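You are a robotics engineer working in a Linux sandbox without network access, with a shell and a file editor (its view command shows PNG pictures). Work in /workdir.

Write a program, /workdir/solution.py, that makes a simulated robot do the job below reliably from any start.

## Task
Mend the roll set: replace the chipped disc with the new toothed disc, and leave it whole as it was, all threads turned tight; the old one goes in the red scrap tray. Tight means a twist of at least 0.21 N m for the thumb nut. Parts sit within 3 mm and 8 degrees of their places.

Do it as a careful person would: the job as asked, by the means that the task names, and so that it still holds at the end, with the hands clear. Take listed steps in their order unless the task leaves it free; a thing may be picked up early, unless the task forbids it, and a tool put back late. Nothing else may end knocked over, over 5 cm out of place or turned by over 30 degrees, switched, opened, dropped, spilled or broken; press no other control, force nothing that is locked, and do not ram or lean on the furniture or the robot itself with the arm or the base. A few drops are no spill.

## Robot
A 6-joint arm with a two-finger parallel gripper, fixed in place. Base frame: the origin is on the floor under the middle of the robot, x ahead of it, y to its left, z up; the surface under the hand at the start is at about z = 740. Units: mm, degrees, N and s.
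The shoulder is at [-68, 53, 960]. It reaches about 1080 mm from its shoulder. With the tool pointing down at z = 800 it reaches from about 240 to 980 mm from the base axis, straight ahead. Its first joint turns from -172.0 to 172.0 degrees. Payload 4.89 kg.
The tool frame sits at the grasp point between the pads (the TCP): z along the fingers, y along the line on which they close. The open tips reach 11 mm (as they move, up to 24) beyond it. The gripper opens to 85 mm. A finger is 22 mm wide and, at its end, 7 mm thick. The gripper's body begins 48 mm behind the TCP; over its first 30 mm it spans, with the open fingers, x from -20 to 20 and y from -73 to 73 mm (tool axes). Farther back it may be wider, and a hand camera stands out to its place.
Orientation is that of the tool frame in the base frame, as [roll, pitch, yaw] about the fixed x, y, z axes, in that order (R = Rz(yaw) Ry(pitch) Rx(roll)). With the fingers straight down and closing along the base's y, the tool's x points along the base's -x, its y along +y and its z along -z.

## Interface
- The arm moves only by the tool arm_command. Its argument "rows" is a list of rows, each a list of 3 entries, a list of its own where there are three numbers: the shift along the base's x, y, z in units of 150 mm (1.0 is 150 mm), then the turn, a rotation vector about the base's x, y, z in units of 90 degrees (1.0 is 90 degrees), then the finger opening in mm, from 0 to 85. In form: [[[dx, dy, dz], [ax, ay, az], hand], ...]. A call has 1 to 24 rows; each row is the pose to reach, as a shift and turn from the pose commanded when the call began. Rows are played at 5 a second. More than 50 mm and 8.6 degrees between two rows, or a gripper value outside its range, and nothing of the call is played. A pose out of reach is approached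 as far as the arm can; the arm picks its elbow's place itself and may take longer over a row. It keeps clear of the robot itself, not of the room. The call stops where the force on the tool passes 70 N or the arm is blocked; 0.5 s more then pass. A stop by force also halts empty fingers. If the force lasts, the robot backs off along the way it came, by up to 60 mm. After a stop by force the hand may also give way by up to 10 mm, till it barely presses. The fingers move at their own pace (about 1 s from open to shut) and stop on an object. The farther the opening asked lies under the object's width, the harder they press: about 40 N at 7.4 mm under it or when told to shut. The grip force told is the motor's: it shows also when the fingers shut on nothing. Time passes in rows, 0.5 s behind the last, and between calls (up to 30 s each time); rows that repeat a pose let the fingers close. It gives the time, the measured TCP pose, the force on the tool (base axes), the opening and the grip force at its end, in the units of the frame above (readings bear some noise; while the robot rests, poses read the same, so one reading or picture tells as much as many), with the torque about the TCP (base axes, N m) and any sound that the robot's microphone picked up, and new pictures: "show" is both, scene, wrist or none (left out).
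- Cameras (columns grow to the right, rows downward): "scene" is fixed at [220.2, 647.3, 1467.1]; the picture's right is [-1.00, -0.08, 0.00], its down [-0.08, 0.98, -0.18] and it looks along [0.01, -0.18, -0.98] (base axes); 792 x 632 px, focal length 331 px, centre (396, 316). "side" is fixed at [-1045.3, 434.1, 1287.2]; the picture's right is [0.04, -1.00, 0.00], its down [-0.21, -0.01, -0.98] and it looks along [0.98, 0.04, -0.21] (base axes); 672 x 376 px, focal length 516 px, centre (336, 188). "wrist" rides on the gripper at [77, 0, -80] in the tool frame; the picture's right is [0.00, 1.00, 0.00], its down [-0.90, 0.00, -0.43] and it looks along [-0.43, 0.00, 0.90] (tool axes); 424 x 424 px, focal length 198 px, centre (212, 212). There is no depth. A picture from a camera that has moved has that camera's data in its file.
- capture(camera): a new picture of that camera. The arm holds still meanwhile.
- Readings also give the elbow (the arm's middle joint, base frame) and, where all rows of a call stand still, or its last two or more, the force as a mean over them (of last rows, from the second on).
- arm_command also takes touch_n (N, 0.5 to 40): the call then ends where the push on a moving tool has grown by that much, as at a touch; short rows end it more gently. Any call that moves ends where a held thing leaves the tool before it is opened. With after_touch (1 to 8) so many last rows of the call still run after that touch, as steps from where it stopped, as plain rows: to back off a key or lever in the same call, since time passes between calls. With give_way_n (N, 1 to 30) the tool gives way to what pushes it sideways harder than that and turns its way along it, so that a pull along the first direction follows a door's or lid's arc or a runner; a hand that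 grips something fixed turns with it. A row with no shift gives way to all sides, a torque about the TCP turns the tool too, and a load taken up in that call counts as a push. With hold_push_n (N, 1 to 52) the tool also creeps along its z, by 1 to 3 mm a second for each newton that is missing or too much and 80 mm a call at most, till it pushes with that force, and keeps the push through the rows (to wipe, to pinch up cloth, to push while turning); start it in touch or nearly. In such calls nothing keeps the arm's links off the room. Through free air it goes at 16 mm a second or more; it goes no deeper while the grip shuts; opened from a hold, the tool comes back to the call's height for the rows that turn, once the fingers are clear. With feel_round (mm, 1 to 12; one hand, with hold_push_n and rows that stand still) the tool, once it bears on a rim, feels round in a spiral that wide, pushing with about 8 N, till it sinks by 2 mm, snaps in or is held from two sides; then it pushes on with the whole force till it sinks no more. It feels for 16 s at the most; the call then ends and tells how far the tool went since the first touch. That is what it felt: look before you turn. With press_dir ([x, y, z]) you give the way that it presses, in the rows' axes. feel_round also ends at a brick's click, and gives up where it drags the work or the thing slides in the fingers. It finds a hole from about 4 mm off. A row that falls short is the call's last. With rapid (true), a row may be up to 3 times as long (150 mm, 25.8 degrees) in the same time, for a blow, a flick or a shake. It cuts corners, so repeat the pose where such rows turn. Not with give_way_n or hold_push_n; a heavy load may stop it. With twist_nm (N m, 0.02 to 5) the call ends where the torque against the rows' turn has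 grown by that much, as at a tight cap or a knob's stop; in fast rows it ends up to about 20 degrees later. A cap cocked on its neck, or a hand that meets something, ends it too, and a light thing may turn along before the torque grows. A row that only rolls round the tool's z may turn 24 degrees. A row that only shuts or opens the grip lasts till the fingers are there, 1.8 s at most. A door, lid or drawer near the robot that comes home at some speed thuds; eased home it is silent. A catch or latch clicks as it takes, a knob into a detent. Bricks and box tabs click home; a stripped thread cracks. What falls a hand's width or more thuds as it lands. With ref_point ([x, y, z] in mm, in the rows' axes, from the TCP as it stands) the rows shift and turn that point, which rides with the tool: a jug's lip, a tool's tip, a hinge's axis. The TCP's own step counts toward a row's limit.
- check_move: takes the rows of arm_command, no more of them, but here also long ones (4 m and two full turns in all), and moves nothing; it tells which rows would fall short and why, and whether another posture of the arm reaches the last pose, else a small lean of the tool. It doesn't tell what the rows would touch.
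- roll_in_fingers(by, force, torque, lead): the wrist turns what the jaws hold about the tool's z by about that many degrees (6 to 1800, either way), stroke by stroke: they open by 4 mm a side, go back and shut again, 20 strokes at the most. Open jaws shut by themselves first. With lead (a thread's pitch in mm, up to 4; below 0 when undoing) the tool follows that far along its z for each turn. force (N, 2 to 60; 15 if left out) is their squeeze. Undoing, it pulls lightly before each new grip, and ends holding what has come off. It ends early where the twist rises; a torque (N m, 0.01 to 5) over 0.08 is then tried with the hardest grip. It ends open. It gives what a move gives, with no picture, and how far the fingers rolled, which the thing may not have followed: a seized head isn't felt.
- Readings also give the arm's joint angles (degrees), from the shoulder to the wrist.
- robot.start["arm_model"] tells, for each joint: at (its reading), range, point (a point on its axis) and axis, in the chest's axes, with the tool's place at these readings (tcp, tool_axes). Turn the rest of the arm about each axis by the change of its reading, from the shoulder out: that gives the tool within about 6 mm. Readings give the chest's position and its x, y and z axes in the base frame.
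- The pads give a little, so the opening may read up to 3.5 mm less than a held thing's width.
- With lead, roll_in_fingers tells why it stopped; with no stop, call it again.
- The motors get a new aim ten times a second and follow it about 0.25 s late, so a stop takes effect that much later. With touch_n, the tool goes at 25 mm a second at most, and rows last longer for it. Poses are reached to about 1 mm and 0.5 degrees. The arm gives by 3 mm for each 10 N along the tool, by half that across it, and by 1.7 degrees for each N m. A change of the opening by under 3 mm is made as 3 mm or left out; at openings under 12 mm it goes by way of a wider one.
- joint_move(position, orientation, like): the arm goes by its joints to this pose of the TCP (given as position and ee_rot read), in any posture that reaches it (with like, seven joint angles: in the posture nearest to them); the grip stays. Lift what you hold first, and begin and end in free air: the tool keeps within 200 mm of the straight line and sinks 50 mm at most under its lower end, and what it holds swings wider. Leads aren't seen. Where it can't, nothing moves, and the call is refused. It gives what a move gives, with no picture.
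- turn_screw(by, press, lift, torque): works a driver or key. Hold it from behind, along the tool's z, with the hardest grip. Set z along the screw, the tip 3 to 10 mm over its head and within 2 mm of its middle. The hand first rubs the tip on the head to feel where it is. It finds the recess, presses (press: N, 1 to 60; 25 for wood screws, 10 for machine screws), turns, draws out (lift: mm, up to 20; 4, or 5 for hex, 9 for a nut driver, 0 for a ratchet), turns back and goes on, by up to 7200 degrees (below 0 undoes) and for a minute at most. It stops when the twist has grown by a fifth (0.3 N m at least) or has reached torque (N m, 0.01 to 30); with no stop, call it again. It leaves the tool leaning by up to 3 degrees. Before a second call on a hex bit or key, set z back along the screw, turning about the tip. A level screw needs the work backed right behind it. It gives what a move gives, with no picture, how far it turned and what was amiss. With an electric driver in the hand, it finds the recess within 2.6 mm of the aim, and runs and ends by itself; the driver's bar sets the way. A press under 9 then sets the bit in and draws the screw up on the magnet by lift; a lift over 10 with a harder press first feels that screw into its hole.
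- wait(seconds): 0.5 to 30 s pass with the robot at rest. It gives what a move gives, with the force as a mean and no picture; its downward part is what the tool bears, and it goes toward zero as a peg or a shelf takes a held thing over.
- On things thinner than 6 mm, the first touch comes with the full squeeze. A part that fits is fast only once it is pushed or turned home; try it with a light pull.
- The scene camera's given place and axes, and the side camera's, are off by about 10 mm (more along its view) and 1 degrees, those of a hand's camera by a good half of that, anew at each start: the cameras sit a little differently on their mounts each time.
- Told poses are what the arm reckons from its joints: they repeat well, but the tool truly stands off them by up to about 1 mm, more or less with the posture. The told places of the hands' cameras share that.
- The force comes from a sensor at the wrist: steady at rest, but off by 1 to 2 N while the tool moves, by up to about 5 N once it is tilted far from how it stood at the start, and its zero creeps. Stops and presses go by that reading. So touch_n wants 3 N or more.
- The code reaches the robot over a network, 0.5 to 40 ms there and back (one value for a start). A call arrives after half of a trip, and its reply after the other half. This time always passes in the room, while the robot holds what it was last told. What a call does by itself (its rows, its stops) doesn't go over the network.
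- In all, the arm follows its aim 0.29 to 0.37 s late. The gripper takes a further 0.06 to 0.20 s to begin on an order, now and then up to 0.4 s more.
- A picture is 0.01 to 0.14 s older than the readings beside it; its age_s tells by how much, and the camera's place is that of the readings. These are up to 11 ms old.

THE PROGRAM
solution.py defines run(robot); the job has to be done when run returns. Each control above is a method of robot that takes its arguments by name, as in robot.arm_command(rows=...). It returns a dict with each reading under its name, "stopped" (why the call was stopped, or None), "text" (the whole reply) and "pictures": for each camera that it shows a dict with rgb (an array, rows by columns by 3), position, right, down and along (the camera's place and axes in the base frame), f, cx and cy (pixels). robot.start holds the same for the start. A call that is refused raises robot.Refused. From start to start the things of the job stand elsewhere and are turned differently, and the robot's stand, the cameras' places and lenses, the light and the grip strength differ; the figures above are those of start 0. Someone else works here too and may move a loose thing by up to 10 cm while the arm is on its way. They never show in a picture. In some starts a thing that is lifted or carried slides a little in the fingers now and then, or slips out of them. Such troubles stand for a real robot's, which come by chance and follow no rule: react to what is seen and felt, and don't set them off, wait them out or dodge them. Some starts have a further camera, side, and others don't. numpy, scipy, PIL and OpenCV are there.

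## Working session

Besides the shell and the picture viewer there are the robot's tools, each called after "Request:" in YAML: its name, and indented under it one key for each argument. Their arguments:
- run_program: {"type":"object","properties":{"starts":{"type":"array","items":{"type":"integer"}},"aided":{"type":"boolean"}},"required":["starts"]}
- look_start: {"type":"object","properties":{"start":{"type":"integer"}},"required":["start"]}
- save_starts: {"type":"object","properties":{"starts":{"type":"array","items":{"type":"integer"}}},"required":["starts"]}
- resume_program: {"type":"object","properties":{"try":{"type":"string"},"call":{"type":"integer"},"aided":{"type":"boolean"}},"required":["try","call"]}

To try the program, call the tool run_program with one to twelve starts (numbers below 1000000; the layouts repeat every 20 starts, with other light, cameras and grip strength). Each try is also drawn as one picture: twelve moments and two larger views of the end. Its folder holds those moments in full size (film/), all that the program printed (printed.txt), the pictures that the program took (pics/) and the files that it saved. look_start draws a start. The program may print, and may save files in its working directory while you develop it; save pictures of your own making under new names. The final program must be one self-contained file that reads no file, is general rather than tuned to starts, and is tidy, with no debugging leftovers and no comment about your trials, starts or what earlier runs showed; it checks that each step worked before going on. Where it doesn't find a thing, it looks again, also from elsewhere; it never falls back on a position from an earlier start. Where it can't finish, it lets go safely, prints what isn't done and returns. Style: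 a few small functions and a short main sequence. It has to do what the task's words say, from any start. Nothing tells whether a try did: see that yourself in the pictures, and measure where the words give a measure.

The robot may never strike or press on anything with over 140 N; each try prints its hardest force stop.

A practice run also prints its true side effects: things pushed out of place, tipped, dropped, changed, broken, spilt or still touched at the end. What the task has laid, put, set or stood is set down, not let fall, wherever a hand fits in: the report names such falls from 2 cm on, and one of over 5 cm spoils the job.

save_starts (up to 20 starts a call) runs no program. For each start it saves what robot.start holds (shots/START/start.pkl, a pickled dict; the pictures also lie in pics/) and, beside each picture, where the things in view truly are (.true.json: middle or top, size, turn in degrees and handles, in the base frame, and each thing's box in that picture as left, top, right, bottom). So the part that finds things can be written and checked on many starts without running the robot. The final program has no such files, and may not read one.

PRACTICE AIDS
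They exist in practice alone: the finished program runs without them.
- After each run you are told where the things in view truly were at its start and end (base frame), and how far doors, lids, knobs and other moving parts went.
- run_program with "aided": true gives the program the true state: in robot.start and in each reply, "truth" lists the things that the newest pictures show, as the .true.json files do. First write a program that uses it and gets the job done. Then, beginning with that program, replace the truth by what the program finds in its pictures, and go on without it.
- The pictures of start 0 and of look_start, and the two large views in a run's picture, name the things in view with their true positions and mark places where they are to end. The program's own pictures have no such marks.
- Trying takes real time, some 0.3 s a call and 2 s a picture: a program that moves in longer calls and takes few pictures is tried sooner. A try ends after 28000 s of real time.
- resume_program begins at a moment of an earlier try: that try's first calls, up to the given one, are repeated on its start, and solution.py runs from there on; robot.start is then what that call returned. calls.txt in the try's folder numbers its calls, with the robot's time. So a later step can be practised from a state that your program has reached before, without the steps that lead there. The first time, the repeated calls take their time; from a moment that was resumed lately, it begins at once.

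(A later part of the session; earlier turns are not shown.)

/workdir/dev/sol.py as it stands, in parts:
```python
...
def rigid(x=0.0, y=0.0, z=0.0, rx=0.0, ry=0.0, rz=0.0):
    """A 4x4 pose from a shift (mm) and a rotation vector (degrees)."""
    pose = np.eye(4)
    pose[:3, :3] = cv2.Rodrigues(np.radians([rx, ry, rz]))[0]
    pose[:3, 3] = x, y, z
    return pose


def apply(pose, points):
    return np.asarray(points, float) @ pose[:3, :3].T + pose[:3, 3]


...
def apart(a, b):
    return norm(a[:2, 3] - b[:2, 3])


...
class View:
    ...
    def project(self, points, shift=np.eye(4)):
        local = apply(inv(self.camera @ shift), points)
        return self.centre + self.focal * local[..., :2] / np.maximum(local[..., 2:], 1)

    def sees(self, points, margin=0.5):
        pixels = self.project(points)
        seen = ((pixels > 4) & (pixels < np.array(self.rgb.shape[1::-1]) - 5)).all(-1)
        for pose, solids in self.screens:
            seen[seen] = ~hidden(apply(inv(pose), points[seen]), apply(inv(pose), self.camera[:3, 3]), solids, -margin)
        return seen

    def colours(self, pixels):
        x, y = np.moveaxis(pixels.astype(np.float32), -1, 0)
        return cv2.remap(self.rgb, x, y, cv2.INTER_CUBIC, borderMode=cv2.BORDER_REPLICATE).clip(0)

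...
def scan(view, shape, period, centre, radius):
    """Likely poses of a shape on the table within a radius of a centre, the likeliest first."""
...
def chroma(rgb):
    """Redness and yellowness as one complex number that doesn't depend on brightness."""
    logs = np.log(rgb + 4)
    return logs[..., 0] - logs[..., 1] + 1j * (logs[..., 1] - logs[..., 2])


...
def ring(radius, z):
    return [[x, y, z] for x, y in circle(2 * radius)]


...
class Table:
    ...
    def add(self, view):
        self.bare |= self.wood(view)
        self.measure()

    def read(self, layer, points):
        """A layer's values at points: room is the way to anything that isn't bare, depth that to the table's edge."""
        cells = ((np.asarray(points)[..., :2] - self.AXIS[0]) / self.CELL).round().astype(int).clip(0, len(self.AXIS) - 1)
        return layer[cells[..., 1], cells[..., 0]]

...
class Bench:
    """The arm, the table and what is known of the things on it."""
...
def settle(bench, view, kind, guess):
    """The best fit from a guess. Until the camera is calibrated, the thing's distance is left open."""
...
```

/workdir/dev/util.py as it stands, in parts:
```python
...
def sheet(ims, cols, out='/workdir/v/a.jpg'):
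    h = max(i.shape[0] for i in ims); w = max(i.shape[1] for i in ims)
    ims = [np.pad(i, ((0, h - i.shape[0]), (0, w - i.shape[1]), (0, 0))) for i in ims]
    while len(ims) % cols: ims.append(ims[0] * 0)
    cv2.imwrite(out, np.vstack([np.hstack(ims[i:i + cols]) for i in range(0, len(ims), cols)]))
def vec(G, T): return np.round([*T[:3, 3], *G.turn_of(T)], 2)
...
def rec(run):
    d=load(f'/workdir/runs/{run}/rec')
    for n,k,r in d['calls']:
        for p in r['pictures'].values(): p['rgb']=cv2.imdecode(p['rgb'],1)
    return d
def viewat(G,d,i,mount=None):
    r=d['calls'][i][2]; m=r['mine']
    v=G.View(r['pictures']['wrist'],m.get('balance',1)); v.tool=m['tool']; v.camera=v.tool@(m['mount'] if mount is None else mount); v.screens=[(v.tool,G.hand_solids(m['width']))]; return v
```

```bash
cd /workdir; cat dev/p3_job.py
```

```text
# ---------------------------------------------------------------- finding things

class Bench:
    """The arm, the table and what is known of the things on it."""

    def __init__(self, robot):
        self.arm, self.table = Arm(robot), Table(View(robot.start['pictures']['scene']))
        self.calibrated, self.best_fit = False, 0.6
        self.covers = [Thing('hand crank', CRANK, rigid(-20, 0, 83, rz=-90), 104),
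                       Thing('left thumb nut', NUT, rigid(-76, 0, 67), 80),
                       Thing('right thumb nut', NUT, rigid(76, 0, 67), 80),
                       Thing('bearing plate', PLATE, rigid(0, 0, 57), 104),
                       Thing('upper disc', DISC, rigid(-20, 0, 46), 104),
                       Thing('spacing collar', COLLAR, rigid(20, 0, 46, rz=10), 82)]
        self.chipped = Thing('chipped disc', CHIPPED, rigid(20, 0, 36, rz=10), 82)
        self.new = Thing('new disc', DISC, self.chipped.seat, 82, seated=False)
        self.parts = [*self.covers, self.chipped, self.new]
        self.frame = Thing('roll frame', frame_kind(self.parts), seated=False)
        self.tray = Thing('scrap tray', TRAY, seated=False)

    def set_seated(self, part, seated):
        part.seated = seated
        self.frame.kind = frame_kind(self.parts)

    def others(self, thing):
        return [other for other in (self.frame, self.tray, *self.parts)
                if other is not thing and not other.seated and other.pose is not None]

    def room(self, points, thing):
        """The way from points to anything but bare table and this thing."""
        return np.min([self.table.read(self.table.room, points), *[other.way(points) for other in self.others(thing)]], 0)

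    def least_height(self, tool):
        """How low the TCP may go at a pose, with room under the hand and the held part."""
        part = self.arm.part
        points = np.vstack([apply(tool, HAND_CORNERS), apply(tool @ self.arm.hold, part.kind.shape.points[::5])])
        tops = [np.where(self.table.read(self.table.room, points) < 15, 104, 4)]
        tops += [(other.way(points) < 15) * other.kind.shape.points[:, 2].max() for other in self.others(part)]
        return tool[2, 3] + (TABLE + np.max(tops, 0) + 12 - points[:, 2]).max()


def settle(bench, view, kind, guess):
    """The best fit from a guess. Until the camera is calibrated, the thing's distance is left open."""
    if kind.period == 60:
        pose, _ = fit(kind.shape, guess, [view])
        turn = bore_yaw(view, apply(pose, [0, 0, 10])) - yaw_of(pose)
        return fit(kind.shape, pose @ rigid(rz=min(kind.twins, key=lambda twin: abs(wrap(turn - twin, 60)))), [view])
    starts = [guess @ rigid(rz=turn) for turn in kind.twins]
    if bench.calibrated:
        return max((fit(kind.shape, start, [view]) for start in starts), key=quality_of)
    sight = (view.camera - guess)[:3, 3]
    starts = [rigid(*share * sight) @ start for start in starts for share in (-0.03, 0, 0.03)]
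    return max((fit(kind.shape, start, [view], (0, 1, 2, 5)) for start in starts), key=quality_of)


def plausible(bench, view, thing, kind, pose):
    """Whether a pose is on the table, clear of other things but the tray, and shows the thing's colour."""
    table, place = bench.table, pose[:2, 3]
    around = table.read(table.bare, apply(pose, ring(kind.shape.radius + 12, 0)))
    return (around.mean() > 0.25 and table.read(table.depth, place) > 0 and looks_like(view, kind, pose)
            and all(other.way(place) > 8 for other in bench.others(thing) if other is not bench.tray))


def sightings(bench, view, thing, kind, guesses):
    """The fits (pose, quality, kind) from those guesses that settle on the thing in a view."""
    fits = [(*settle(bench, view, kind, guess), kind) for guess in guesses]
    return [each for each in fits if each[1] > kind.fair * bench.best_fit and plausible(bench, view, thing, kind, each[0])]


def spot(bench, views, thing, radius=130):
    """Updates where and how a thing lies from its best fit in some views. Returns whether it was seen."""
    known, found = thing.pose is not None, []
    for view, kind in product(views, [thing.upright, *thing.upright.fallen] if thing.dropped else [thing.kind]):
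        fits = sightings(bench, view, thing, kind, [thing.pose] if known else [])
        if not any(quality_of(each) > 0.83 * bench.best_fit for each in fits + found * (not thing.dropped)):
            centre = (thing.pose if known else view.tool)[:2, 3]
            guesses = scan(view, kind.shape, kind.period, centre, radius)
            fits += sightings(bench, view, thing, kind, [g for g in guesses if plausible(bench, view, thing, kind, g)][:6])
        found += fits
    if found:
        pose, _, thing.kind = max(found, key=quality_of)
        turn = yaw_of(thing.pose) - yaw_of(pose) if known else 0
        thing.pose = pose @ rigid(rz=turn - wrap(turn, thing.kind.period))
    return bool(found)


def overviews(bench, radius):
    """Views from high on an arc round the robot: first over the table's middle, then out to its ends."""
    arc = ARM_AXIS + polar(radius, np.arange(-150, 150))
    station, gaps, views = arc[bench.table.margin(arc).argmax()], np.inf, []
    while len(views) < 6:
        bench.arm.travel(upright(station, SURVEY))
        views.append(bench.arm.look())
        bench.table.add(views[-1])
        gaps = np.minimum(gaps, norm(arc - station, axis=1))
        unseen = np.where(bench.table.margin(arc) > 20, gaps, 0)
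        if unseen.max() < (110 if len(views) > 2 else 40):
            break
        station = arc[unseen.argmax()]
    return views


def search(bench, thing):
    """Looks for a thing from high up: round its last place first, then over all the table."""
    if thing.pose is not None:
        place = thing.pose[:2, 3]
        near = ARM_AXIS + polar(np.clip(norm(place - ARM_AXIS) - 30, 420, 780), bearing(place))
        for turn in (0, 50, -50):
            bench.arm.travel(upright(near, 1020, bearing(near) + 180 + turn))
            if spot(bench, [bench.arm.look()], thing, 250):
                return
    thing.pose = None
    for radius in (640, 760, 520):
        if spot(bench, overviews(bench, radius), thing, 550):
            return
    raise Stuck(f'the {thing.name} is nowhere to be seen')


def approach(bench, thing, stance):
    """Brings the tool to stance(), which depends on the thing's pose, and sees the thing from there."""
    for _ in range(5):
        goal = stance()
        bench.arm.travel(goal)
        view = bench.arm.look()
        if not spot(bench, [view], thing):
            search(bench, thing)
        elif apart(goal, stance()) < 20 and abs(wrap(yaw_of(goal) - yaw_of(stance()))) < 35:
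            return view
    raise Setback(f'the {thing.name} is not seen from close by')


def calibrate(bench):
    """Measures how the camera truly sits on the hand and where the frame stands, from views round the frame."""
    arm, frame, shape = bench.arm, bench.frame, bench.frame.kind.shape
    views, matches = [], []
    for x, y, z, yaw in (0, -20, 230, -90), (-70, -10, 190, -90), (70, -10, 190, -90), (10, -40, 180, 0), (-10, -40, 180, 180):
        view = approach(bench, frame, lambda: within_roll(at_height(frame.pose @ upright((x, y), 0, yaw), TABLE + z)))
        pose, _ = fit(shape, frame.pose, [view], range(6))
        views.append(view)
        matches.append(match_edges(view, shape, pose, 2))
    pose, _ = adjust(at_height(frame.pose, TABLE), views, matches, 5, FLAT, cameras=True)
    pose, quality = fit(shape, pose, views, cameras=True)
    singles = [fit(shape, pose, [view]) for view in views]
    if any(single_quality < 0.7 * quality or apart(single, pose) > 1.5 for single, single_quality in singles):
        raise Setback('the views of the frame do not agree')
    arm.mount = inv(views[0].tool) @ views[0].camera
    frame.pose, bench.best_fit, bench.calibrated = pose, quality, True


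def survey(bench):
    """Maps the table, calibrates the camera and finds the frame, the tray and the new disc."""
    views = overviews(bench, 640)
    for thing in (bench.frame, bench.tray, bench.new):
        if not spot(bench, views, thing, 550):
            search(bench, thing)
        if thing is bench.frame:
            calibrate(bench)
            for view in views:
                view.camera = view.tool @ bench.arm.mount


def visit(bench, part, stance):
    """Sees the frame from stance(). Its measured pose is kept unless the part's seat has clearly moved."""
    frame, measured = bench.frame, bench.frame.pose
    view = approach(bench, frame, lambda: at_height(stance(), TRAVEL))
    if apart(measured @ part.seat, frame.pose @ part.seat) < 1.8 and abs(wrap(yaw_of(measured) - yaw_of(frame.pose))) < 0.8:
        frame.pose = measured
    return view


def on_seat(bench, view, part):
    """Whether a view shows the part on its seat, or a nut anywhere on its thread."""
    seat = bench.frame.pose @ part.seat
    starts = [raised(seat, height) for height in ((0, THREAD) if part.kind is NUT else (0,))]
    fits = [fit(part.kind.shape, start, [view], (2, 5), (2, 1.5, 1.5)) for start in starts]
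    return any(quality > (0.45 if looks_like(view, part.kind, pose) else 0.7) * bench.best_fit
               for start, (pose, quality) in zip(starts, fits) if abs(pose[2, 3] - start[2, 3]) < 4)


# ---------------------------------------------------------------- taking and setting down

def within_roll(pose):
    roll = wrist_roll(pose)
    return pose @ rigid(rz=np.clip(roll, -ROLL_LIMIT, ROLL_LIMIT) - roll)


def within_reach(pose):
    """The pose, leaning outward as far as the arm's reach asks for it."""
    for lean in range(0, 37, 4):
        leaning = raised(pose, lean / 5) @ rigid(ry=-lean)
        if in_reach(at_height(leaning, TRAVEL)):
            break
    return leaning


def table_grip(bench, part):
    """The tool's pose for gripping a loose part, with room for the fingers and the camera."""
    def merit(tool):
        fingers = apply(tool, [[0, side * (part.kind.width / 2 + 15), 0] for side in (-1, 1)])
        return (min(bench.room(apply(tool, [80, 0, 0]), part), 50) + 3 * min(bench.room(fingers, part).min(), 20)
                - 0.2 * abs(wrist_roll(tool) + 12) - 3000 * tool[2, 2])
    grips = [part.pose @ upright((0, 0), part.kind.height, turn) for turn in range(0, 360, part.kind.period)]
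    return max((within_reach(within_roll(grip)) for grip in grips), key=merit)


def seat_grip(bench, part):
    """The tool's pose with the part on its seat; the camera stands off the frame's right end if the wrist allows."""
    grip = inv(bench.arm.hold) if bench.arm.part else upright((0, 0), part.kind.height, 0)
    grips = [bench.frame.pose @ part.seat @ rigid(rz=turn) @ grip for turn in range(0, 360, part.kind.period)]

    def cost(tool):
        turn = wrap(yaw_of(tool) - yaw_of(bench.frame.pose))
        return abs(wrap(turn, 180)) + 0.1 * abs(turn) + 1000 * (abs(wrist_roll(tool)) > ROLL_LIMIT + 8)
    return min(grips, key=cost)


def reach_down(arm, goal):
    if arm.lower(goal, step=4) > 1.5:
        raise Setback('the fingers met something on their way down')


def pick_loose(bench, part):
    """Takes a part off the table and measures how it lies in the fingers."""
    arm = bench.arm
    approach(bench, part, lambda: at_height(table_grip(bench, part), TRAVEL))
    goal = table_grip(bench, part)
    arm.travel(raised(goal, 35))
    if not spot(bench, [arm.look()], part) or apart(goal, part.pose) > 8:
        raise Setback('it is no longer where it was')
    goal = table_grip(bench, part)
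    arm.move(raised(goal, 30))
    reach_down(arm, goal)
    arm.close_on(part)
    view = arm.look()
    pose, quality = settle(bench, view, part.kind, part.pose)
    part.dropped = part.kind is not part.upright or quality < part.kind.fair * bench.best_fit
    arm.part, arm.hold = part, inv(view.tool) @ (part.pose if part.dropped else pose)
    if part.dropped and part.kind is part.upright:
        raise Setback('it does not lie square in the fingers')


def pick_seated(bench, part):
    """Takes a part off the frame; a nut is undone first."""
    arm = bench.arm
    if not on_seat(bench, visit(bench, part, lambda: seat_grip(bench, part)), part):
        raise Setback('it is not seen on its seat')
    goal = seat_grip(bench, part)
    if part.kind is NUT:
        goal = goal @ rigid(rz=ROLL_LIMIT - wrist_roll(goal))
    arm.travel(raised(goal, 22))
    reach_down(arm, goal)
    if part.kind is NUT:
        unscrew(arm, part)
    else:
        arm.close_on(part)
    arm.part, arm.hold = part, inv(upright((0, 0), part.kind.height, 0))
    bench.set_seated(part, False)
    if arm.lower(at_height(arm.aim, TABLE + part.entry + part.kind.height + 5), 25, 4) < -3:
        raise Setback('it sticks on the frame')


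def carry(bench, goal):
    """Takes the held part to a goal, as low as the things on the way allow, and turns it away from the frame."""
    arm = bench.arm
    near, far = sorted((arm.aim, goal), key=lambda pose: apart(pose, bench.frame.pose))
    corner = within_roll(at_height(rigid(*(far - near)[:3, 3]) @ near, TABLE))
    for end in corner, goal:
        poses = [arm.aim, *arm.path(at_height(end, arm.aim[2, 3]), 22)]
        least = np.array([bench.least_height(pose) for pose in poses])
        least[[0, -1]] = np.maximum(least[[0, -1]], [arm.aim[2, 3], end[2, 3]])
        rows = np.arange(len(poses))
        heights = (least - 40 * abs(rows - rows[:, None])).max(1)
        arm.go(arm.path(at_height(arm.aim, heights[0]), 30) + [*map(at_height, poses, heights)][1:])
    arm.move(goal, 30)


def set_down(bench, point, level=TABLE, yaw=None):
    """Lowers the held part onto a surface until it bears, lets go and looks at it."""
    arm = bench.arm
    part, hold = arm.part, arm.hold
    if yaw is None:
        yaw = bearing(point) + 180 + yaw_of(DOWN @ hold)
    part.pose = rigid(*point, level, rz=yaw)
    goal = within_reach(part.pose @ inv(hold))
    carry(bench, raised(goal, 16))
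    arm.lower(raised(goal, -8), 4)
    arm.release(part)
    arm.travel(at_height(arm.aim, TRAVEL))
    return arm.look()


def parking_place(bench, part):
    """A place with room round the part, near the frame but far from anything it could be taken for."""
    table, points = bench.table, Table.GRID[::2, ::2].reshape(-1, 2)
    reach = norm(points - ARM_AXIS, axis=1)
    points = points[(reach > 420) & (reach < 800) & (table.margin(points) > 0)]
    cost = norm(points - bench.frame.pose[:2, 3], axis=1) + 0.5 * norm(points - ARM_AXIS, axis=1)
    cost += 30 * (part.kind.shape.radius + 65 - bench.room(points, part)).clip(0)
    for other in bench.others(part):
        if other.kind is part.kind:
            cost += 5 * (230 - norm(points - other.pose[:2, 3], axis=1)).clip(0)
    return points[cost.argmin()]


def roomy_place(bench, part):
    """The place with most room for a hand that leans far to the left of it and a little to the right."""
    points = ARM_AXIS + np.vstack([polar(radius, np.arange(-150, 150)) for radius in range(500, 760, 20)])
    left = polar(1, bearing(points) + 90)
    room = np.minimum(bench.room(points, part), bench.room(points + 130 * left, part) + 30)
    return points[np.minimum(room, bench.table.margin(points - 120 * left) + 80).argmax()]


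def park(bench, part):
    if not spot(bench, [set_down(bench, parking_place(bench, part))], part):
        search(bench, part)


def stand_up(bench, part):
    """Sets a fallen part down where there is room, grips it aslant there and gives it a quarter turn."""
    arm, place = bench.arm, roomy_place(bench, part)
    if not spot(bench, [set_down(bench, place, yaw=bearing(place) - 90)], part, 40) or part.kind is part.upright:
        return
    grip = part.pose @ rigid(-1.5, 0, part.kind.width / 2 - 6.8, ry=30) @ rigid(z=23.8) @ DOWN
    if abs(wrap(yaw_of(grip) - bearing(place) + 90)) > 45:
        return
    arm.travel(raised(grip, 40))
    reach_down(arm, grip)
    arm.close_on(part)
    arm.move(raised(grip, 22), 10)
    arm.move(arm.aim @ rigid(ry=90))
    arm.lower(raised(arm.aim, -45), 4)
    arm.release(part)
    arm.move(raised(arm.aim, 70), 20)


def scrap(bench, part):
    tray = bench.tray

    def stance():
        point = tray.pose[:2, 3]
        return upright(ARM_AXIS + polar(min(norm(point - ARM_AXIS) + 30, 860), bearing(point)), TRAVEL + 40)
    carry(bench, stance())
    approach(bench, tray, stance)
    view = set_down(bench, tray.pose[:2, 3], TABLE + 4)
    part.pose, quality = settle(bench, view, part.kind, part.pose)
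    if quality < 0.3 * bench.best_fit:
        raise Setback('it is not seen in the tray')


# ---------------------------------------------------------------- threads

PITCH, THREAD = 1.25, 7.0
STROKE = 2 * ROLL_LIMIT
LEAD = PITCH * STROKE / 360
LEAST_TWIST, AIMED_TWIST = 0.26, 0.35


def unscrew(arm, nut):
    """Turns a nut stroke by stroke until it follows a light pull."""
    for stroke in range(1, 13):
        arm.close_on(nut)
        if arm.spin(STROKE, LEAD):
            raise Setback('the hand stopped while undoing it')
        if stroke * LEAD > THREAD - 1:
            start, force = arm.aim, arm.reading['wrist_force'][2]
            arm.play([raised(start, 2)] * 2)
            if force - arm.reading['wrist_force'][2] < 2.5:
                return
            arm.play([start])
        arm.release(nut)
        arm.spin(-STROKE)
    raise Stuck(f'the {nut.name} does not come off')


def tighten(arm, zero, aim):
    """Turns on in small steps. Returns whether the twist reached the aim before the fingers slipped."""
    highest = 0
    for _ in range(20):
        arm.spin(-1.5)
        twist = arm.reading['ft_torque'][2] - zero
        if twist > aim or twist < highest - 0.12:
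            break
        highest = max(highest, twist)
    return twist > aim


def screw_down(arm, nut, home):
    """Runs a nut down its thread and turns it tight; home is the TCP's place with the nut on its seat."""
    aim = AIMED_TWIST
    for stroke in range(16):
        left = max(THREAD - stroke * LEAD, 0)
        arm.release(nut)
        arm.spin(arm.reading['joint angles'][-1] + ROLL_LIMIT)
        arm.move(upright(home, home[2] + left, yaw_of(arm.aim)))
        zero = arm.reading['ft_torque'][2]
        arm.close_on(nut)
        snug = arm.spin(-STROKE, -min(LEAD + 0.7, left), twist_nm=0.15)
        if snug and arm.reading['joint angles'][-1] < ROLL_LIMIT - 20:
            if not tighten(arm, zero, aim):
                aim = max(aim - 0.025, LEAST_TWIST)
            elif left > 2 * LEAD:
                raise Setback('it binds on its thread')
            else:
                return
    raise Setback('it does not turn tight')


# ---------------------------------------------------------------- fitting

def check_hold(bench, view):
    """Makes sure that the part still lies in the fingers as it was gripped."""
    kind, pose = bench.arm.part.kind, view.tool @ bench.arm.hold
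    view.screens = view.screens[:1]
    now, quality = fit(kind.shape, pose, [view])
    swing = 0 if kind is NUT else np.radians(norm(turn_of(inv(pose) @ now))) * kind.shape.radius
    if quality < kind.fair * bench.best_fit or apart(now, pose) > 0.8 or swing > 1.3:
        raise Setback('it has slid in the fingers')


def insert(arm, goal):
    """Lowers the held part to its seat; where it catches, it feels for the way in."""
    for attempt in range(3):
        if attempt:
            arm.play([arm.aim] * 2, hold_push_n=8, feel_round=3)
            goal = rigid(*(arm.aim - goal)[:2, 3]) @ goal
        if arm.lower(raised(goal, -4), 6) < 5.5:
            return
    raise Setback('it does not go onto its seat')


def install(bench, part):
    """Puts the held part on its seat; a nut is turned tight."""
    arm, frame = bench.arm, bench.frame
    if arm.hold[2, 2] > -0.999:
        raise Setback('it had to be taken with a leaning hand')

    def stance():
        return frame.pose @ rigid(y=-70 if part.kind is PLATE else 0) @ inv(frame.pose) @ seat_grip(bench, part)
    carry(bench, at_height(stance(), TRAVEL))
    check_hold(bench, visit(bench, part, stance))
    goal = seat_grip(bench, part)
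    arm.travel(raised(goal, part.entry - part.seat[2, 3] + 6))
    insert(arm, raised(goal, THREAD if part.kind is NUT else 0))
    bench.set_seated(part, True)
    if part.kind is NUT:
        screw_down(arm, part, apply(frame.pose @ part.seat, [0, 0, NUT.height]))
    arm.release(part)
    arm.travel(at_height(arm.aim, TRAVEL))


# ---------------------------------------------------------------- the job

def recover(bench, part):
    """After a setback: sets down a part that is still held, or else sees whether it sits on its seat."""
    arm = bench.arm
    if arm.part:
        return park(bench, part)
    arm.release(part)
    part.kind = part.upright
    seated = on_seat(bench, visit(bench, part, lambda: seat_grip(bench, part)), part)
    if part.pose is None:
        part.pose, part.dropped = bench.frame.pose @ at_height(part.seat, 0), not seated
    bench.set_seated(part, seated)


def transfer(bench, part, put):
    """Takes a part from wherever it is and puts it, trying anew after a setback."""
    setback = None
    for _ in range(10):
        try:
            if setback:
                recover(bench, part)
                setback = None
            bench.arm.opening = part.kind.width + 12
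            (pick_seated if part.seated else pick_loose)(bench, part)
            if part.kind is part.upright:
                return put(bench, part)
            stand_up(bench, part)
        except Setback as error:
            setback = error
            print(f'{part.name}: {setback}; trying again')
    raise Stuck(f'the {part.name} could not be moved')


def prepare(bench):
    for _ in range(3):
        try:
            return survey(bench)
        except Setback as setback:
            print(f'{setback}; looking again')
    raise Stuck('the things on the table could not be measured')


def inspect(bench):
    """Looks at the crank, the nuts and the plate once more."""
    for part in bench.covers[:4]:
        if not on_seat(bench, visit(bench, part, lambda: seat_grip(bench, part)), part):
            print(f'The {part.name} is not seen on its seat.')


def withdraw(bench):
    """Sets down what is still held and lifts the open hand clear."""
    arm = bench.arm
    with suppress(Setback, Stuck, arm.robot.Refused):
        if arm.part:
            set_down(bench, parking_place(bench, arm.part))
    with suppress(Setback, arm.robot.Refused):
        arm.part = None
        arm.grip(min(arm.reading['width'] + 11, 85))
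        arm.move(at_height(arm.aim, 1000), 20)


def run(robot):
    bench = Bench(robot)
    steps = [*[(part, park) for part in bench.covers], (bench.chipped, scrap),
             *[(part, install) for part in (bench.new, *reversed(bench.covers))]]
    try:
        prepare(bench)
        while steps:
            transfer(bench, *steps[0])
            steps.pop(0)
        inspect(bench)
    except (Setback, Stuck, robot.Refused) as reason:
        print(f'Stopped: {reason}. Not done:', ', '.join(f'{put.__name__} the {part.name}' for part, put in steps) or 'the last look')
    withdraw(bench)
```

```bash
cd /workdir/dev; cat hook.py build.py util.py t34.py sm.py lg.py; ls ../runs/019_start6 ../runs/019_start6/pics | head -40
```

```text
# ======================= development hook (not part of the final program)
import pickle as _pk, functools as _ft, traceback as _tb, time as _time
np.set_printoptions(suppress=True, linewidth=220, precision=2)
_LOG = open('log.txt', 'w'); _REC = []; _S = dict(depth=0, t=0, pic=0, call=0)
def _v(T): return None if T is None else np.round([*T[:3, 3], *turn_of(T)], 2)
def _p(T): return None if T is None else np.round([*T[:3, 3], yaw_of(T)], 2)
def _log(*a): print(f"{_S['t']:6.1f} #{_S['call']:<3d}" + ' ' * _S['depth'], *a, file=_LOG); _LOG.flush()
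_DROP = 0.0
_RNG = None
class _Robot:
    def __init__(s, robot): s._r = robot; s.start = robot.start; s.Refused = robot.Refused
    def __getattr__(s, name):
        def call(**kw):
            arm = _S.get('arm'); drop = None
            if _DROP and name == 'arm_command' and arm and arm.part and len(kw['rows']) > 1 and not {'hold_push_n', 'twist_nm'} & set(kw) and _S.get('n', 0) < 12:
                hit = np.flatnonzero(_RNG.random(len(kw['rows'])) < _DROP * (0.25 if 'touch_n' in kw else 1))
                if len(hit) and _S.setdefault('per', {}).get(arm.part.name, 0) < 3:
                    drop = k = int(hit[0]); _S['n'] = _S.get('n', 0) + 1; _S['per'][arm.part.name] = _S['per'].get(arm.part.name, 0) + 1
                    kw['rows'] = [row if i < k else [row[0], row[1], arm.opening + 22] for i, row in enumerate(kw['rows'][:k + 4])]
            r = getattr(s._r, name)(**kw)
            if drop is not None: r = dict(r, stopped='the held thing left the tool'); _log('DROP', arm.part.name, r['position'])
            _S['call'] += 1; _S['t'] = r.get('t', _S['t'])
            c = dict(r); c['pictures'] = {k: {**p, 'rgb': cv2.imencode('.png', p['rgb'])[1]} for k, p in (r.get('pictures') or {}).items()}
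            _REC.append((name, kw, c))
            if name == 'capture': _log('PIC', len(_REC) - 1)
            elif name == 'check_move':
                if not _S.get('cm') or 'short' in r['text']: _S['cm'] = 1; _log('check', {k: v for k, v in r.items() if k != 'truth'})
            else:
                o = {k: v for k, v in kw.items() if k != 'rows'}; snd = [l for l in r['text'].split('\n') if 'sound' in l.lower() or 'heard' in l.lower()]
                _log('.', len(kw.get('rows', [])), o or '', r['position'], r['ee_rot'], 'F', r['wrist_force'], 'T', r['ft_torque'][2], 'w', r['width'], r['grasp_force'], 'j7', r['joint angles'][-1], (r['stopped'] or '')[:90], *snd)
            return r
        return call
def _wrap(name, show=None):
    f = globals()[name]
    @_ft.wraps(f)
    def g(*a, **k):
        th = [x.name for x in a if isinstance(x, Thing)]
        if not show: _log('>', name, *th)
        _S['depth'] += 1
        try: r = f(*a, **k)
        except Setback as e: _log('!! SETBACK', name, e); raise
        finally: _S['depth'] -= 1
        if show: _log('=', name, *th, show(r, *a))
        return r
    globals()[name] = g
_fit = fit
def fit(*a, **k):
    r = _fit(*a, **k); _S['fit'] = (a[1], r); return r
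def _lastfit(): g, (p, q) = _S['fit']; return f'moved {_v(inv(g) @ p)} q {q:.2f}'
_ch = check_hold
def check_hold(*a):
    try: return _ch(*a)
    finally: _log('= hold', _lastfit())
for _n in 'survey search transfer pick_seated park scrap install unscrew screw_down stand_up recover inspect withdraw'.split(): _wrap(_n)
_wrap('sightings', lambda r, b, v, t, k, g: f'{len(g)} guesses ' + (f'K{t.upright.fallen.index(k)} ' if k in t.upright.fallen else '') + ' '.join(f'{q:.2f} {_p(p)}' for p, q, _ in sorted(r, key=lambda s: -s[1])[:2]) + ('' if r or not g else ' last ' + _lastfit()))
_wrap('calibrate', lambda r, b: f'mount {_v(inv(HAND_CAMERA) @ b.arm.mount)} frame {_v(b.frame.pose)} best {b.best_fit:.2f}')
_wrap('pick_loose', lambda r, b, p: f'hold {_v(DOWN @ b.arm.hold)} ' + _lastfit())
def _os(r, b, v, p):
    s = b.frame.pose @ p.seat; t, q = _fit(p.kind.shape, s, [v], (2, 5), (2, 1.5, 1.5)); return f'{r} rel {q / b.best_fit:.2f} dz {t[2, 3] - s[2, 3]:.1f} colour {looks_like(v, p.kind, t)}'
_wrap('on_seat', _os)
_wrap('pick_loose')
_wrap('insert', lambda r, arm, goal: f'off {_v(inv(goal) @ arm.measured())}')
_wrap('tighten', lambda r, arm, zero, aim: f'{r} twist {arm.reading["ft_torque"][2] - zero:.2f}')
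_look = Arm.look
def _lk(self):
    _S['arm'] = self
    v = _look(self); _REC[-1][2]['mine'] = dict(tool=v.tool, mount=self.mount, width=self.reading['width'], part=self.part and self.part.name, hold=self.hold, balance=self.balance); return v
Arm.look = _lk
_run = run
def run(robot):
    global _RNG
    t0 = _time.process_time(); _RNG = np.random.default_rng(int(robot.start['pictures']['wrist']['rgb'].sum()) + 1)
    try: _run(_Robot(robot))
    except Exception: print(_tb.format_exc()[-600:])
    _pk.dump(dict(start=robot.start, calls=_REC), open('rec.pkl', 'wb'))
    print('end t', _S['t'], 'cpu', round(_time.process_time() - t0))
import sys
d='/workdir/dev/'
s=''.join(open(d+f).read() for f in ('p1_vision.py','p2_things.py','p3_job.py'))
open(d+'sol.py','w').write(s)
if 'final' not in sys.argv: s+=open(d+'hook.py').read().replace('_DROP = 0.0','_DROP = '+(sys.argv[1] if sys.argv[1:] else '0.0'))
open('/workdir/solution.py','w').write(s); print(len(s.splitlines()),'lines')
import pickle, cv2, numpy as np, sys
sys.path.insert(0, '/workdir/dev')
def load(f): return pickle.load(open(f if f.endswith('pkl') else f + '.pkl', 'rb'))
def overlay(G, view, items, scale=3, crop=None, pad=15, size=None):
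    im = cv2.resize(view.rgb[:, :, ::-1].astype('u1'), None, fx=scale, fy=scale, interpolation=cv2.INTER_CUBIC); allp = []
    for shape, pose in items:
        pts, found, across, w = G.match_edges(view, shape, pose, 1.5)
        if not len(pts): continue
        px = view.project(G.apply(pose, pts)); allp.append(px)
        miss = abs(((px - found) * across).sum(1))
        for p, ww, m in zip(px, w, miss):
            c = (0, 255, 0) if ww > .4 and m < .7 else (255, 0, 255)
            cv2.circle(im, tuple(int(round(v * 16)) for v in (p + .5) * scale - .5), 12, c, -1, shift=4)
    if crop is None and allp:
        a = np.vstack(allp); c = (a.min(0) + a.max(0)) / 2; h = (a.max(0) - a.min(0)).max() / 2 + pad
        crop = [max(0, int(c[0] - h)), max(0, int(c[1] - h)), int(c[0] + h), int(c[1] + h)]
    if crop is not None: im = im[crop[1] * scale:crop[3] * scale, crop[0] * scale:crop[2] * scale]
    if size: im = cv2.resize(im, None, fx=size / max(im.shape), fy=size / max(im.shape), interpolation=cv2.INTER_AREA)
    return im
def sheet(ims, cols, out='/workdir/v/a.jpg'):
    h = max(i.shape[0] for i in ims); w = max(i.shape[1] for i in ims)
    ims = [np.pad(i, ((0, h - i.shape[0]), (0, w - i.shape[1]), (0, 0))) for i in ims]
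    while len(ims) % cols: ims.append(ims[0] * 0)
    cv2.imwrite(out, np.vstack([np.hstack(ims[i:i + cols]) for i in range(0, len(ims), cols)]))
def vec(G, T): return np.round([*T[:3, 3], *G.turn_of(T)], 2)
np.set_printoptions(suppress=True, linewidth=200)
def rec(run):
    d=load(f'/workdir/runs/{run}/rec')
    for n,k,r in d['calls']:
        for p in r['pictures'].values(): p['rgb']=cv2.imdecode(p['rgb'],1)
    return d
def viewat(G,d,i,mount=None):
    r=d['calls'][i][2]; m=r['mine']
    v=G.View(r['pictures']['wrist'],m.get('balance',1)); v.tool=m['tool']; v.camera=v.tool@(m['mount'] if mount is None else mount); v.screens=[(v.tool,G.hand_solids(m['width']))]; return v
from util import *
import sol as G, types, glob, re, time
# survey detection on recorded overviews
for f in sys.argv[1:]:
    d=rec(f); C=d['calls']; b=G.Bench(types.SimpleNamespace(start=d['start'])); t0=time.time()
    V=[viewat(G,d,i) for i,c in enumerate(C[:16]) if c[0]=='capture' and abs(c[2]['mine']['tool'][2,3]-1130)<2][:3]
    for v in V: b.table.add(v)
    mount=[c[2]['mine']['mount'] for c in C if c[0]=='capture'][-1]; o=[]
    T=[t for c in C[:25] for t in c[2].get('truth',[]) if 'centre' in t]
    for th,key in ((b.frame,'roll frame'),(b.tray,'scrap tray'),(b.new,'toothed disc')):
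        ok=G.spot(b,V,th,550); tt=[t for t in T if t['name']==key and (key!='toothed disc' or t['centre'][2]<750)]
        o.append((key[:5],ok and tt and round(np.linalg.norm(th.pose[:2,3]-tt[0]['centre'][:2]))))
        if th is b.frame and mount is not G.HAND_CAMERA:
            b.calibrated=True
            for v in V: v.camera=v.tool@mount
    print(f,len(V),o,'bare',int(b.table.bare.sum()*25/1e4),round(time.time()-t0),flush=True)
import sys,re,glob
# sm.py RUNPREFIX : one short summary a start
for f in sorted(glob.glob(f'/workdir/runs/{sys.argv[1]}_start*/log.txt')):
    L=open(f).read().split('\n'); g=lambda p:[l for l in L if re.search(p,l)]
    cal=g('= calibrate'); num=lambda l:re.search(r'#\d+',l)[0]
    ins=[max(abs(float(x)) for x in l.split('[')[1].split()[:2]) for l in g(r'= insert')]
    seat=[float(l.split('rel')[1].split()[0]) for l in g('on_seat.*True rel')]
    print(f.split('/')[3],'best',cal[-1].split('best')[1] if cal else None,'ins',ins,'feel',len(g('feel_round')),'wiggle',len(g(r"'hold_push_n': 6")),'tw',[l.split('tighten ')[1].replace(' twist','') for l in g('= tighten')],'seat',min(seat or [0]),'end',L[-2].split()[0] if len(L)>1 else '')
    ev=[num(l)+' '+re.sub(r'\s+',' ',l.split(num(l))[1])[:70] for l in g('> search|SETBACK|sound|heard')]
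    ev=[e for i,e in enumerate(ev) if not(i and 'SETBACK' in e and e.split()[0]==ev[i-1].split()[0])]
    if ev: print('    ',' |'.join(ev[:8]), '...' if len(ev)>8 else '')
import sys,re
# lg.py run from to [all]
f=f'/workdir/runs/{sys.argv[1]}/log.txt'; a,b=int(sys.argv[2]),int(sys.argv[3]); al='all' in sys.argv
for l in open(f):
    m=re.match(r'\s*([\d.]+) #(\d+)\s+(.*)',l)
    if not m or not a<=int(m[2])<=b: continue
    t=m[3]
    if t.startswith('PIC') and not al or ' 0 guesses' in t: continue
    if t.startswith('.') and not al and re.search(r'j7 -?[\d.]+ ?$',t): continue
    print(m[1].split('.')[0],'#'+m[2],re.sub(r'\s+',' ',t.replace(', ',' '))[:int(sys.argv[-1]) if sys.argv[-1].isdigit() and len(sys.argv)>4 else 220])
../runs/019_start6:
calls.txt
film
film.png
log.txt
pics
printed.txt
rec.pkl
solution.py

../runs/019_start6/pics:
000_scene.json
000_scene.png
000_side.json
000_side.png
000_wrist.json
000_wrist.png
002_wrist.json
002_wrist.png
005_wrist.json
005_wrist.png
007_wrist.json
007_wrist.png
010_wrist.json
010_wrist.png
012_wrist.json
012_wrist.png
015_wrist.json
015_wrist.png
018_wrist.json
018_wrist.png
021_wrist.json
021_wrist.png
024_wrist.json
024_wrist.png
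028_wrist.json
028_wrist.png
032_wrist.json
032_wrist.png
035_wrist.json
```

```bash
cd /workdir/dev; python3 lg.py 019_start6 0 40 all 170; cat > t35.py <<'E'
from util import *
import sol as G, types
d=rec(sys.argv[1]); C=d['calls']
I=[i for i,c in enumerate(C[:16]) if c[0]=='capture' and abs(c[2]['mine']['tool'][2,3]-1130)<2]
print(I)
sheet([cv2.resize(C[i][2]['pictures']['wrist']['rgb'][:,:,::-1],None,fx=1.3,fy=1.3) for i in I],3)
for i in I: print(i,[(t['name'],t.get('centre'),t.get('turn',t.get('yaw'))) for t in C[i][2].get('truth',[]) if t['name']=='roll frame'])
E
python3 t35.py 019_start6
```

```text
0 #0 > survey
3 #1 . 10 [225.4 618.7 1130.1] [-179.9 0.2 -105.1] F [-0.3 -0.2 -0.1] T 0.0 w 85.1 0.0 j7 -11.9 
3 #2 PIC 1
5 #3 . 6 [461.6 498.4 1129.7] [-179.9 -0.1 -129.0] F [0.3 -0.1 0.0] T 0.01 w 85.1 0.1 j7 -11.9 
5 #4 PIC 3
9 #5 . 11 [-5.9 636.8 1129.7] [180.0 0.1 -84.0] F [-0.4 -0.2 -0.2] T 0.0 w 85.1 0.1 j7 -12.2 
9 #6 PIC 5
13 #7 . 9 [350.6 570.6 1130.3] [179.8 0.1 -116.9] F [-0.4 -0.3 0.0] T 0.01 w 85.1 0.1 j7 -12.2 
13 #8 PIC 7
15 #9 . 6 [116.0 637.0 1129.9] [179.9 -0.3 -95.2] F [0.1 0.2 -0.1] T 0.01 w 85.1 0.1 j7 -11.9 
15 #10 PIC 9
15 #10 = sightings roll frame 6 guesses 0.28 [626.81 684.79 709.89 133.38]
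15 #10 = sightings roll frame 6 guesses 0.36 [565.06 694.73 715.07 136.5 ] 0.36 [575.23 674.44 733.01 137.31]
15 #10 = sightings roll frame 6 guesses 0.40 [413.35 794.28 753.47 136.6 ]
15 #10 = sightings roll frame 6 guesses 0.36 [584.62 667.89 732.13 137.5 ] 0.34 [419.98 787.11 764.9 -42.76]
15 #10 = sightings roll frame 6 guesses last moved [-2.29 0.83 1.49 0. 0. 0.68] q 0.10
49 #11 . 17 [428.1 808.5 969.9] [-179.9 -0.2 36.9] F [-0.8 -0.4 0.1] T 0.01 w 85.1 0.1 j7 -160.0 
49 #12 PIC 11
49 #12 = sightings roll frame 1 guesses last moved [ 0.64 -0.9 -6.23 0. 0. 1.18] q 0.20
49 #12 = sightings roll frame 6 guesses last moved [ -2.15 4.32 -13.5 0. 0. -1.09] q 0.19
49 #12 > search roll frame
73 #13 . 19 [376.7 712.2 1020.4] [-179.9 0.2 -113.9] F [-0.3 0.9 -0.1] T 0.02 w 85.1 0.1 j7 -10.0 
73 #14 PIC 13
73 #14 = sightings roll frame 1 guesses 0.31 [420.76 808.3 732.88 -43.25]
73 #14 = sightings roll frame 6 guesses 0.32 [434.53 790.22 748.58 134.76] 0.29 [480.03 770.85 730.75 127.58]
98 #15 . 19 [446.9 800.1 970.5] [-179.9 -0.3 31.8] F [-0.8 -0.3 0.5] T 0.01 w 85.1 0.0 j7 -156.2 
98 #16 PIC 15
98 #16 = sightings roll frame 1 guesses last moved [-0.19 -2.12 -1.84 0. 0. -0.81] q 0.22
98 #16 = sightings roll frame 6 guesses 0.30 [489.66 745.53 738.79 136.67] 0.28 [543.74 698.38 743.24 138. ]
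120 #17 . 2 [501.3 756.5 970.1] [-179.6 -0.2 28.3] F [-0.9 0.7 0.4] T 0.0 w 85.1 0.1 j7 -157.5 
120 #18 PIC 17
120 #18 = sightings roll frame 1 guesses 0.28 [488.79 745.02 736.09 137. ]
120 #18 = sightings roll frame 6 guesses 0.30 [418.86 813.75 734.78 -45.02] 0.26 [571.84 677.87 740.71 141.41]
144 #19 . 20 [407.5 795.6 970.5] [-179.9 -0.1 -129.6] F [-0.3 0.1 0.3] T 0.0 w 85.1 0.1 j7 7.1 
145 #20 . 1 [403.7 797.0 970.7] [-179.9 -0.1 -137.2] F [-0.5 0.1 0.2] T 0.0 w 85.1 0.1 j7 15.1 
145 #21 PIC 20
145 #21 = sightings roll frame 1 guesses 0.27 [415.03 811.14 744.76 136.2 ]
145 #21 = sightings roll frame 6 guesses 0.31 [460.04 772.23 718.03 137.95] 0.29 [421.04 807.98 719.08 138.5 ]
169 #22 . 20 [465.7 786.7 970.6] [-179.9 0.0 16.8] F [-0.3 -0.3 0.3] T -0.01 w 85.1 0.1 j7 -142.8 
171 #23 . 2 [472.1 785.2 970.0] [-179.9 0.0 31.8] F [-0.2 -0.1 0.3] T -0.01 w 85.1 0.0 j7 -158.2 
171 #24 PIC 23
171 #24 = sightings roll frame 1 guesses last moved [ 0.69 -0.85 -4.81 0. 0. 2.49] q 0.22
171 #24 = sightings roll frame 6 guesses 0.32 [456.37 771.01 725.63 135.38] 0.29 [434.58 799.36 741.43 136.88]
193 #25 . 2 [511.6 727.8 930.1] [179.9 -0.1 28.0] F [-0.3 0.1 0.2] T 0.01 w 85.1 0.2 j7 -158.8 
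193 #26 PIC 25
193 #26 = sightings roll frame 1 guesses 0.32 [458.23 771.3 728.91 135.57]
193 #26 = sightings roll frame 6 guesses 0.32 [538.12 707.62 745.95 138.13] 0.31 [554.95 684.34 734.17 138.08]
215 #27 . 4 [413.2 826.4 930.2] [179.9 0.0 37.3] F [-0.2 0.1 0.7] T 0.0 w 85.1 0.0 j7 -159.0 
215 #28 PIC 27
215 #28 = sightings roll frame 1 guesses last moved [ 1.24 -4.74 -13.04 0. 0. -0.32] q 0.19
215 #28 = sightings roll frame 6 guesses 0.25 [390.41 846.41 729.62 135.22]
236 #29 . 3 [410.2 830.2 929.7] [-179.7 -0.3 37.8] F [0.1 0.2 0.2] T 0.0 w 85.1 0.0 j7 -159.3 
236 #30 PIC 29
236 #30 = sightings roll frame 1 guesses last moved [ -2.14 -3.75 -10.38 0. 0. -0.02] q 0.24
236 #30 = sightings roll frame 6 guesses last moved [-0.5 0.49 -2.77 0. 0. 0.12] q 0.16
236 #30 > search roll frame
262 #31 . 20 [390.3 671.9 1019.3] [-179.9 -0.1 -116.4] F [-0.8 0.3 -0.3] T -0.01 w 85.1 0.0 j7 -10.1 
262 #32 PIC 31
262 #32 = sightings roll frame 1 guesses 0.27 [390.08 850.69 724.02 136.73]
262 #32 = sightings roll frame 6 guesses 0.32 [425.59 814.83 728.12 136.84] 0.29 [574.79 653.26 751.55 136.38]
287 #33 . 20 [415.0 827.7 929.9] [-179.8 -0.4 37.9] F [-0.3 0.1 0.4] T 0.0 w 85.1 0.0 j7 -159.7 
287 #34 PIC 33
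287 #34 = sightings roll frame 1 guesses last moved [ 0.08 -1.67 -5.47 0. 0. 0.6 ] q 0.20
287 #34 = sightings roll frame 6 guesses last moved [-0.49 -0.59 0.93 0. 0. 0.54] q 0.20
287 #34 > search roll frame
310 #35 . 20 [405.4 680.7 1020.1] [180.0 0.1 -116.8] F [-0.4 0.6 -0.4] T 0.0 w 85.1 0.2 j7 -10.2 
310 #36 PIC 35
310 #36 = sightings roll frame 1 guesses 0.31 [424.02 814.45 728.66 136.92]
310 #36 = sightings roll frame 6 guesses 0.29 [470.71 769.38 744.63 -49.38] 0.29 [423.49 809.58 733.15 139.05]
334 #37 . 20 [399.0 832.7 936.2] [-179.6 -0.3 27.6] F [0.1 0.1 0.0] T 0.0 w 85.1 0.1 j7 -148.4 
334 #38 PIC 37
334 #38 = sightings roll frame 1 guesses last moved [ 0.04 0.23 -0.34 0. 0. 1.63] q 0.21
334 #38 = sightings roll frame 6 guesses 0.26 [528.6 721.49 728.94 131.46]
354 #39 . 3 [504.1 752.6 934.8] [-179.7 -0.5 22.2] F [-0.4 0.5 -0.6] T -0.01 w 85.1 0.1 j7 -151.6 
354 #40 PIC 39
354 #40 = sightings roll frame 1 guesses last moved [ 0.58 -0.39 -1.29 0. 0. 0.4 ] q 0.23
354 #40 = sightings roll frame 6 guesses last moved [ 0.2 -0.89 -1.64 0. 0. -0.8 ] q 0.22
354 #40 > search roll frame
[1, 3, 5, 7, 9]
1 [('roll frame', [384.0, 387.0, 792.0], -25.0)]
3 [('roll frame', [384.0, 387.0, 792.0], -25.0)]
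5 [('roll frame', [384.0, 387.0, 792.0], -25.0)]
7 [('roll frame', [384.0, 387.0, 792.0], -25.0)]
9 [('roll frame', [384.0, 387.0, 792.0], -25.0)]
```

View /workdir/v/a.jpg

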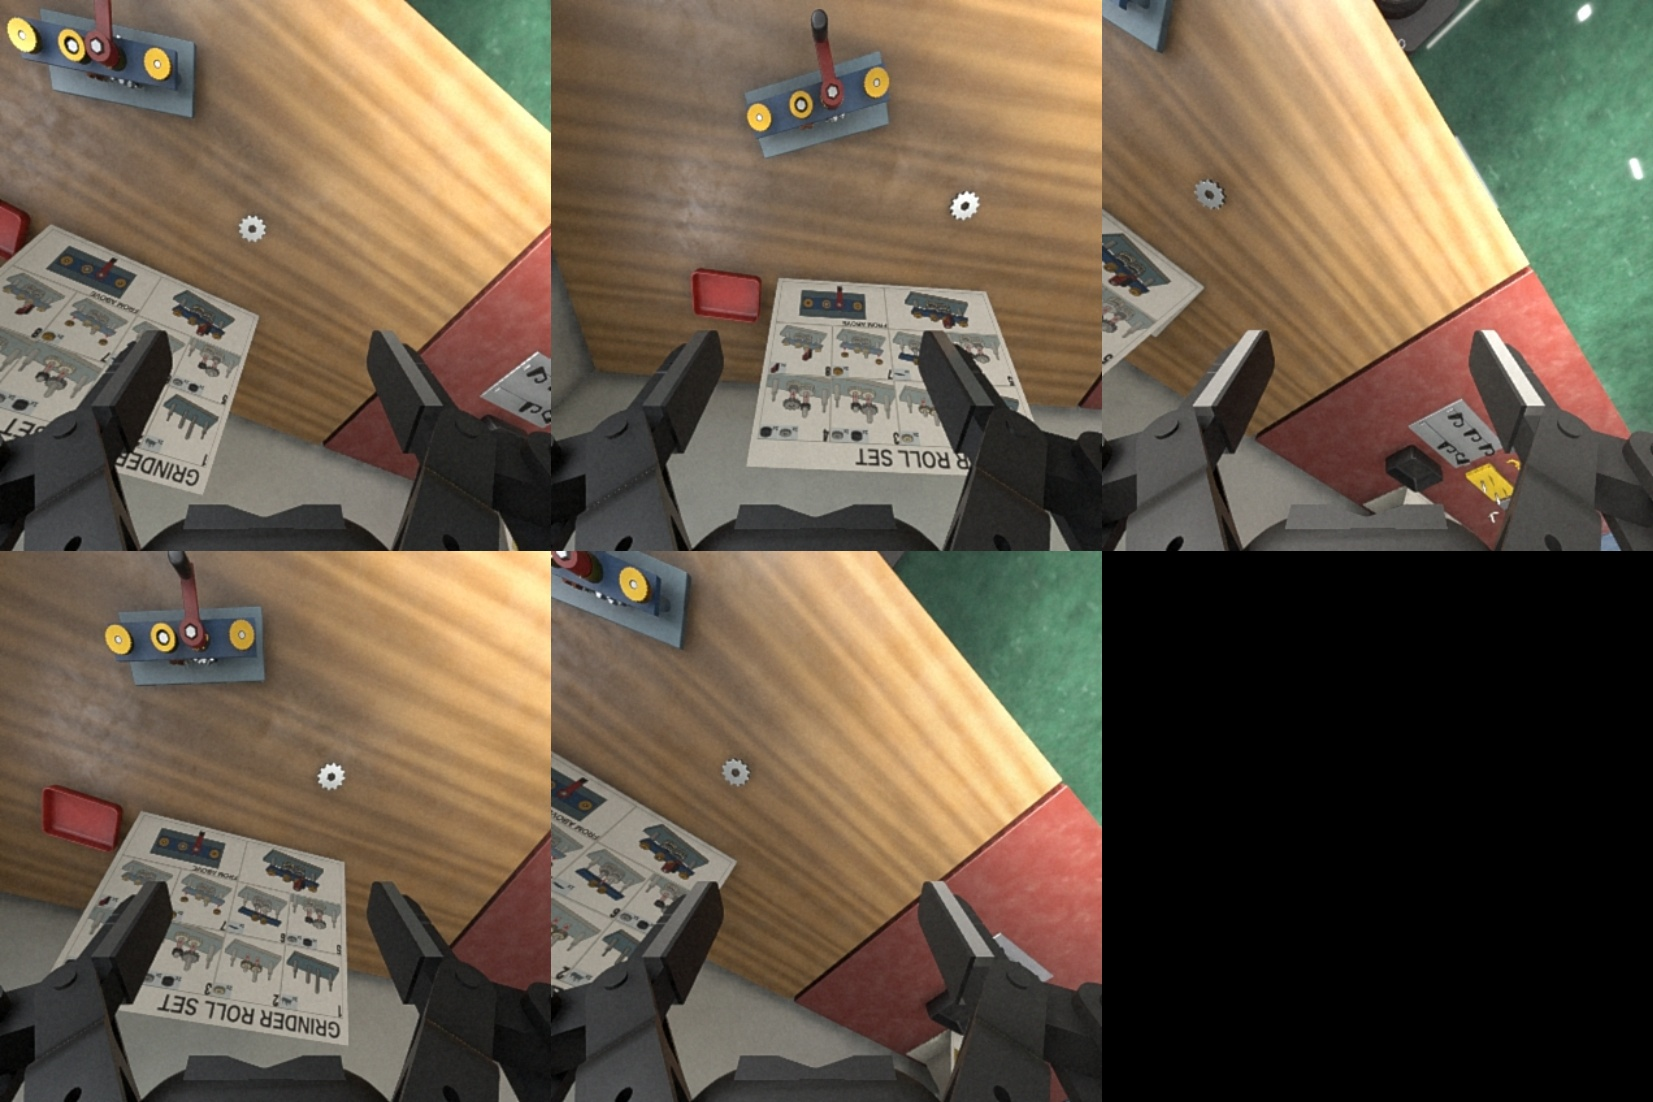

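```bash
cd /workdir/dev; cat > t36.py <<'E'
from util import *
import sol as G, types
d=rec(sys.argv[1]); C=d['calls']; b=G.Bench(types.SimpleNamespace(start=d['start']))
I=[i for i,c in enumerate(C[:16]) if c[0]=='capture' and abs(c[2]['mine']['tool'][2,3]-1130)<2]
V=[viewat(G,d,i) for i in I]
for v in V: b.table.add(v)
T=G.rigid(384,387,740,rz=-25); k=b.frame.kind
print(b.arm.balance)
for v in V:
    g=G.scan(v,k.shape,360,v.tool[:2,3],550); r=[i for i,p in enumerate(g) if G.apart(p,T)<25]
    p,q=G.settle(b,v,k,g[r[0]] if r else T)
    face=G.apply(p,k.face); seen=v.sees(face); rgb=np.median(v.colours(v.project(face[seen])[None])[0],0) if seen.any() else np.ones(3)
    print(r,vec(G,p),round(q,2),'around',b.table.read(b.table.bare,G.apply(p,G.ring(k.shape.radius+12,0))).mean(),'depth',b.table.read(b.table.depth,p[:2,3]),'col',rgb,np.round(G.chroma(rgb),2),abs(G.chroma(rgb)-k.colour[0]))
E
python3 t36.py 019_start6
```

```text
[0.86458333 0.98809524 1.20289855]
[0] [386.05 383.69 742.87   0.     0.   -25.14] 0.83 around 0.08333333333333333 depth 217.6267650163207 col [ 89.49754 115.10054 146.85114] (-0.24-0.24j) 0.0960147
[0] [385.31 383.9  741.43   0.     0.   -25.1 ] 0.76 around 0.08333333333333333 depth 217.6267650163207 col [ 86.57544  111.041565 140.02621 ] (-0.24-0.22j) 0.084320806
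[] [386.97 383.74 741.96   0.     0.   154.37] 0.72 around 0.08333333333333333 depth 217.6267650163207 col [113.377106 145.54031  186.71317 ] (-0.24-0.24j) 0.10230227
[0, 5] [385.97 383.85 742.37   0.     0.   -25.13] 0.79 around 0.08333333333333333 depth 217.6267650163207 col [ 83.32915  105.355515 134.953   ] (-0.22-0.24j) 0.09293498
[0, 1] [386.93 383.78 742.76   0.     0.   -25.29] 0.83 around 0.08333333333333333 depth 217.6267650163207 col [ 95.30821 121.39098 155.61563] (-0.23-0.24j) 0.09718192
```

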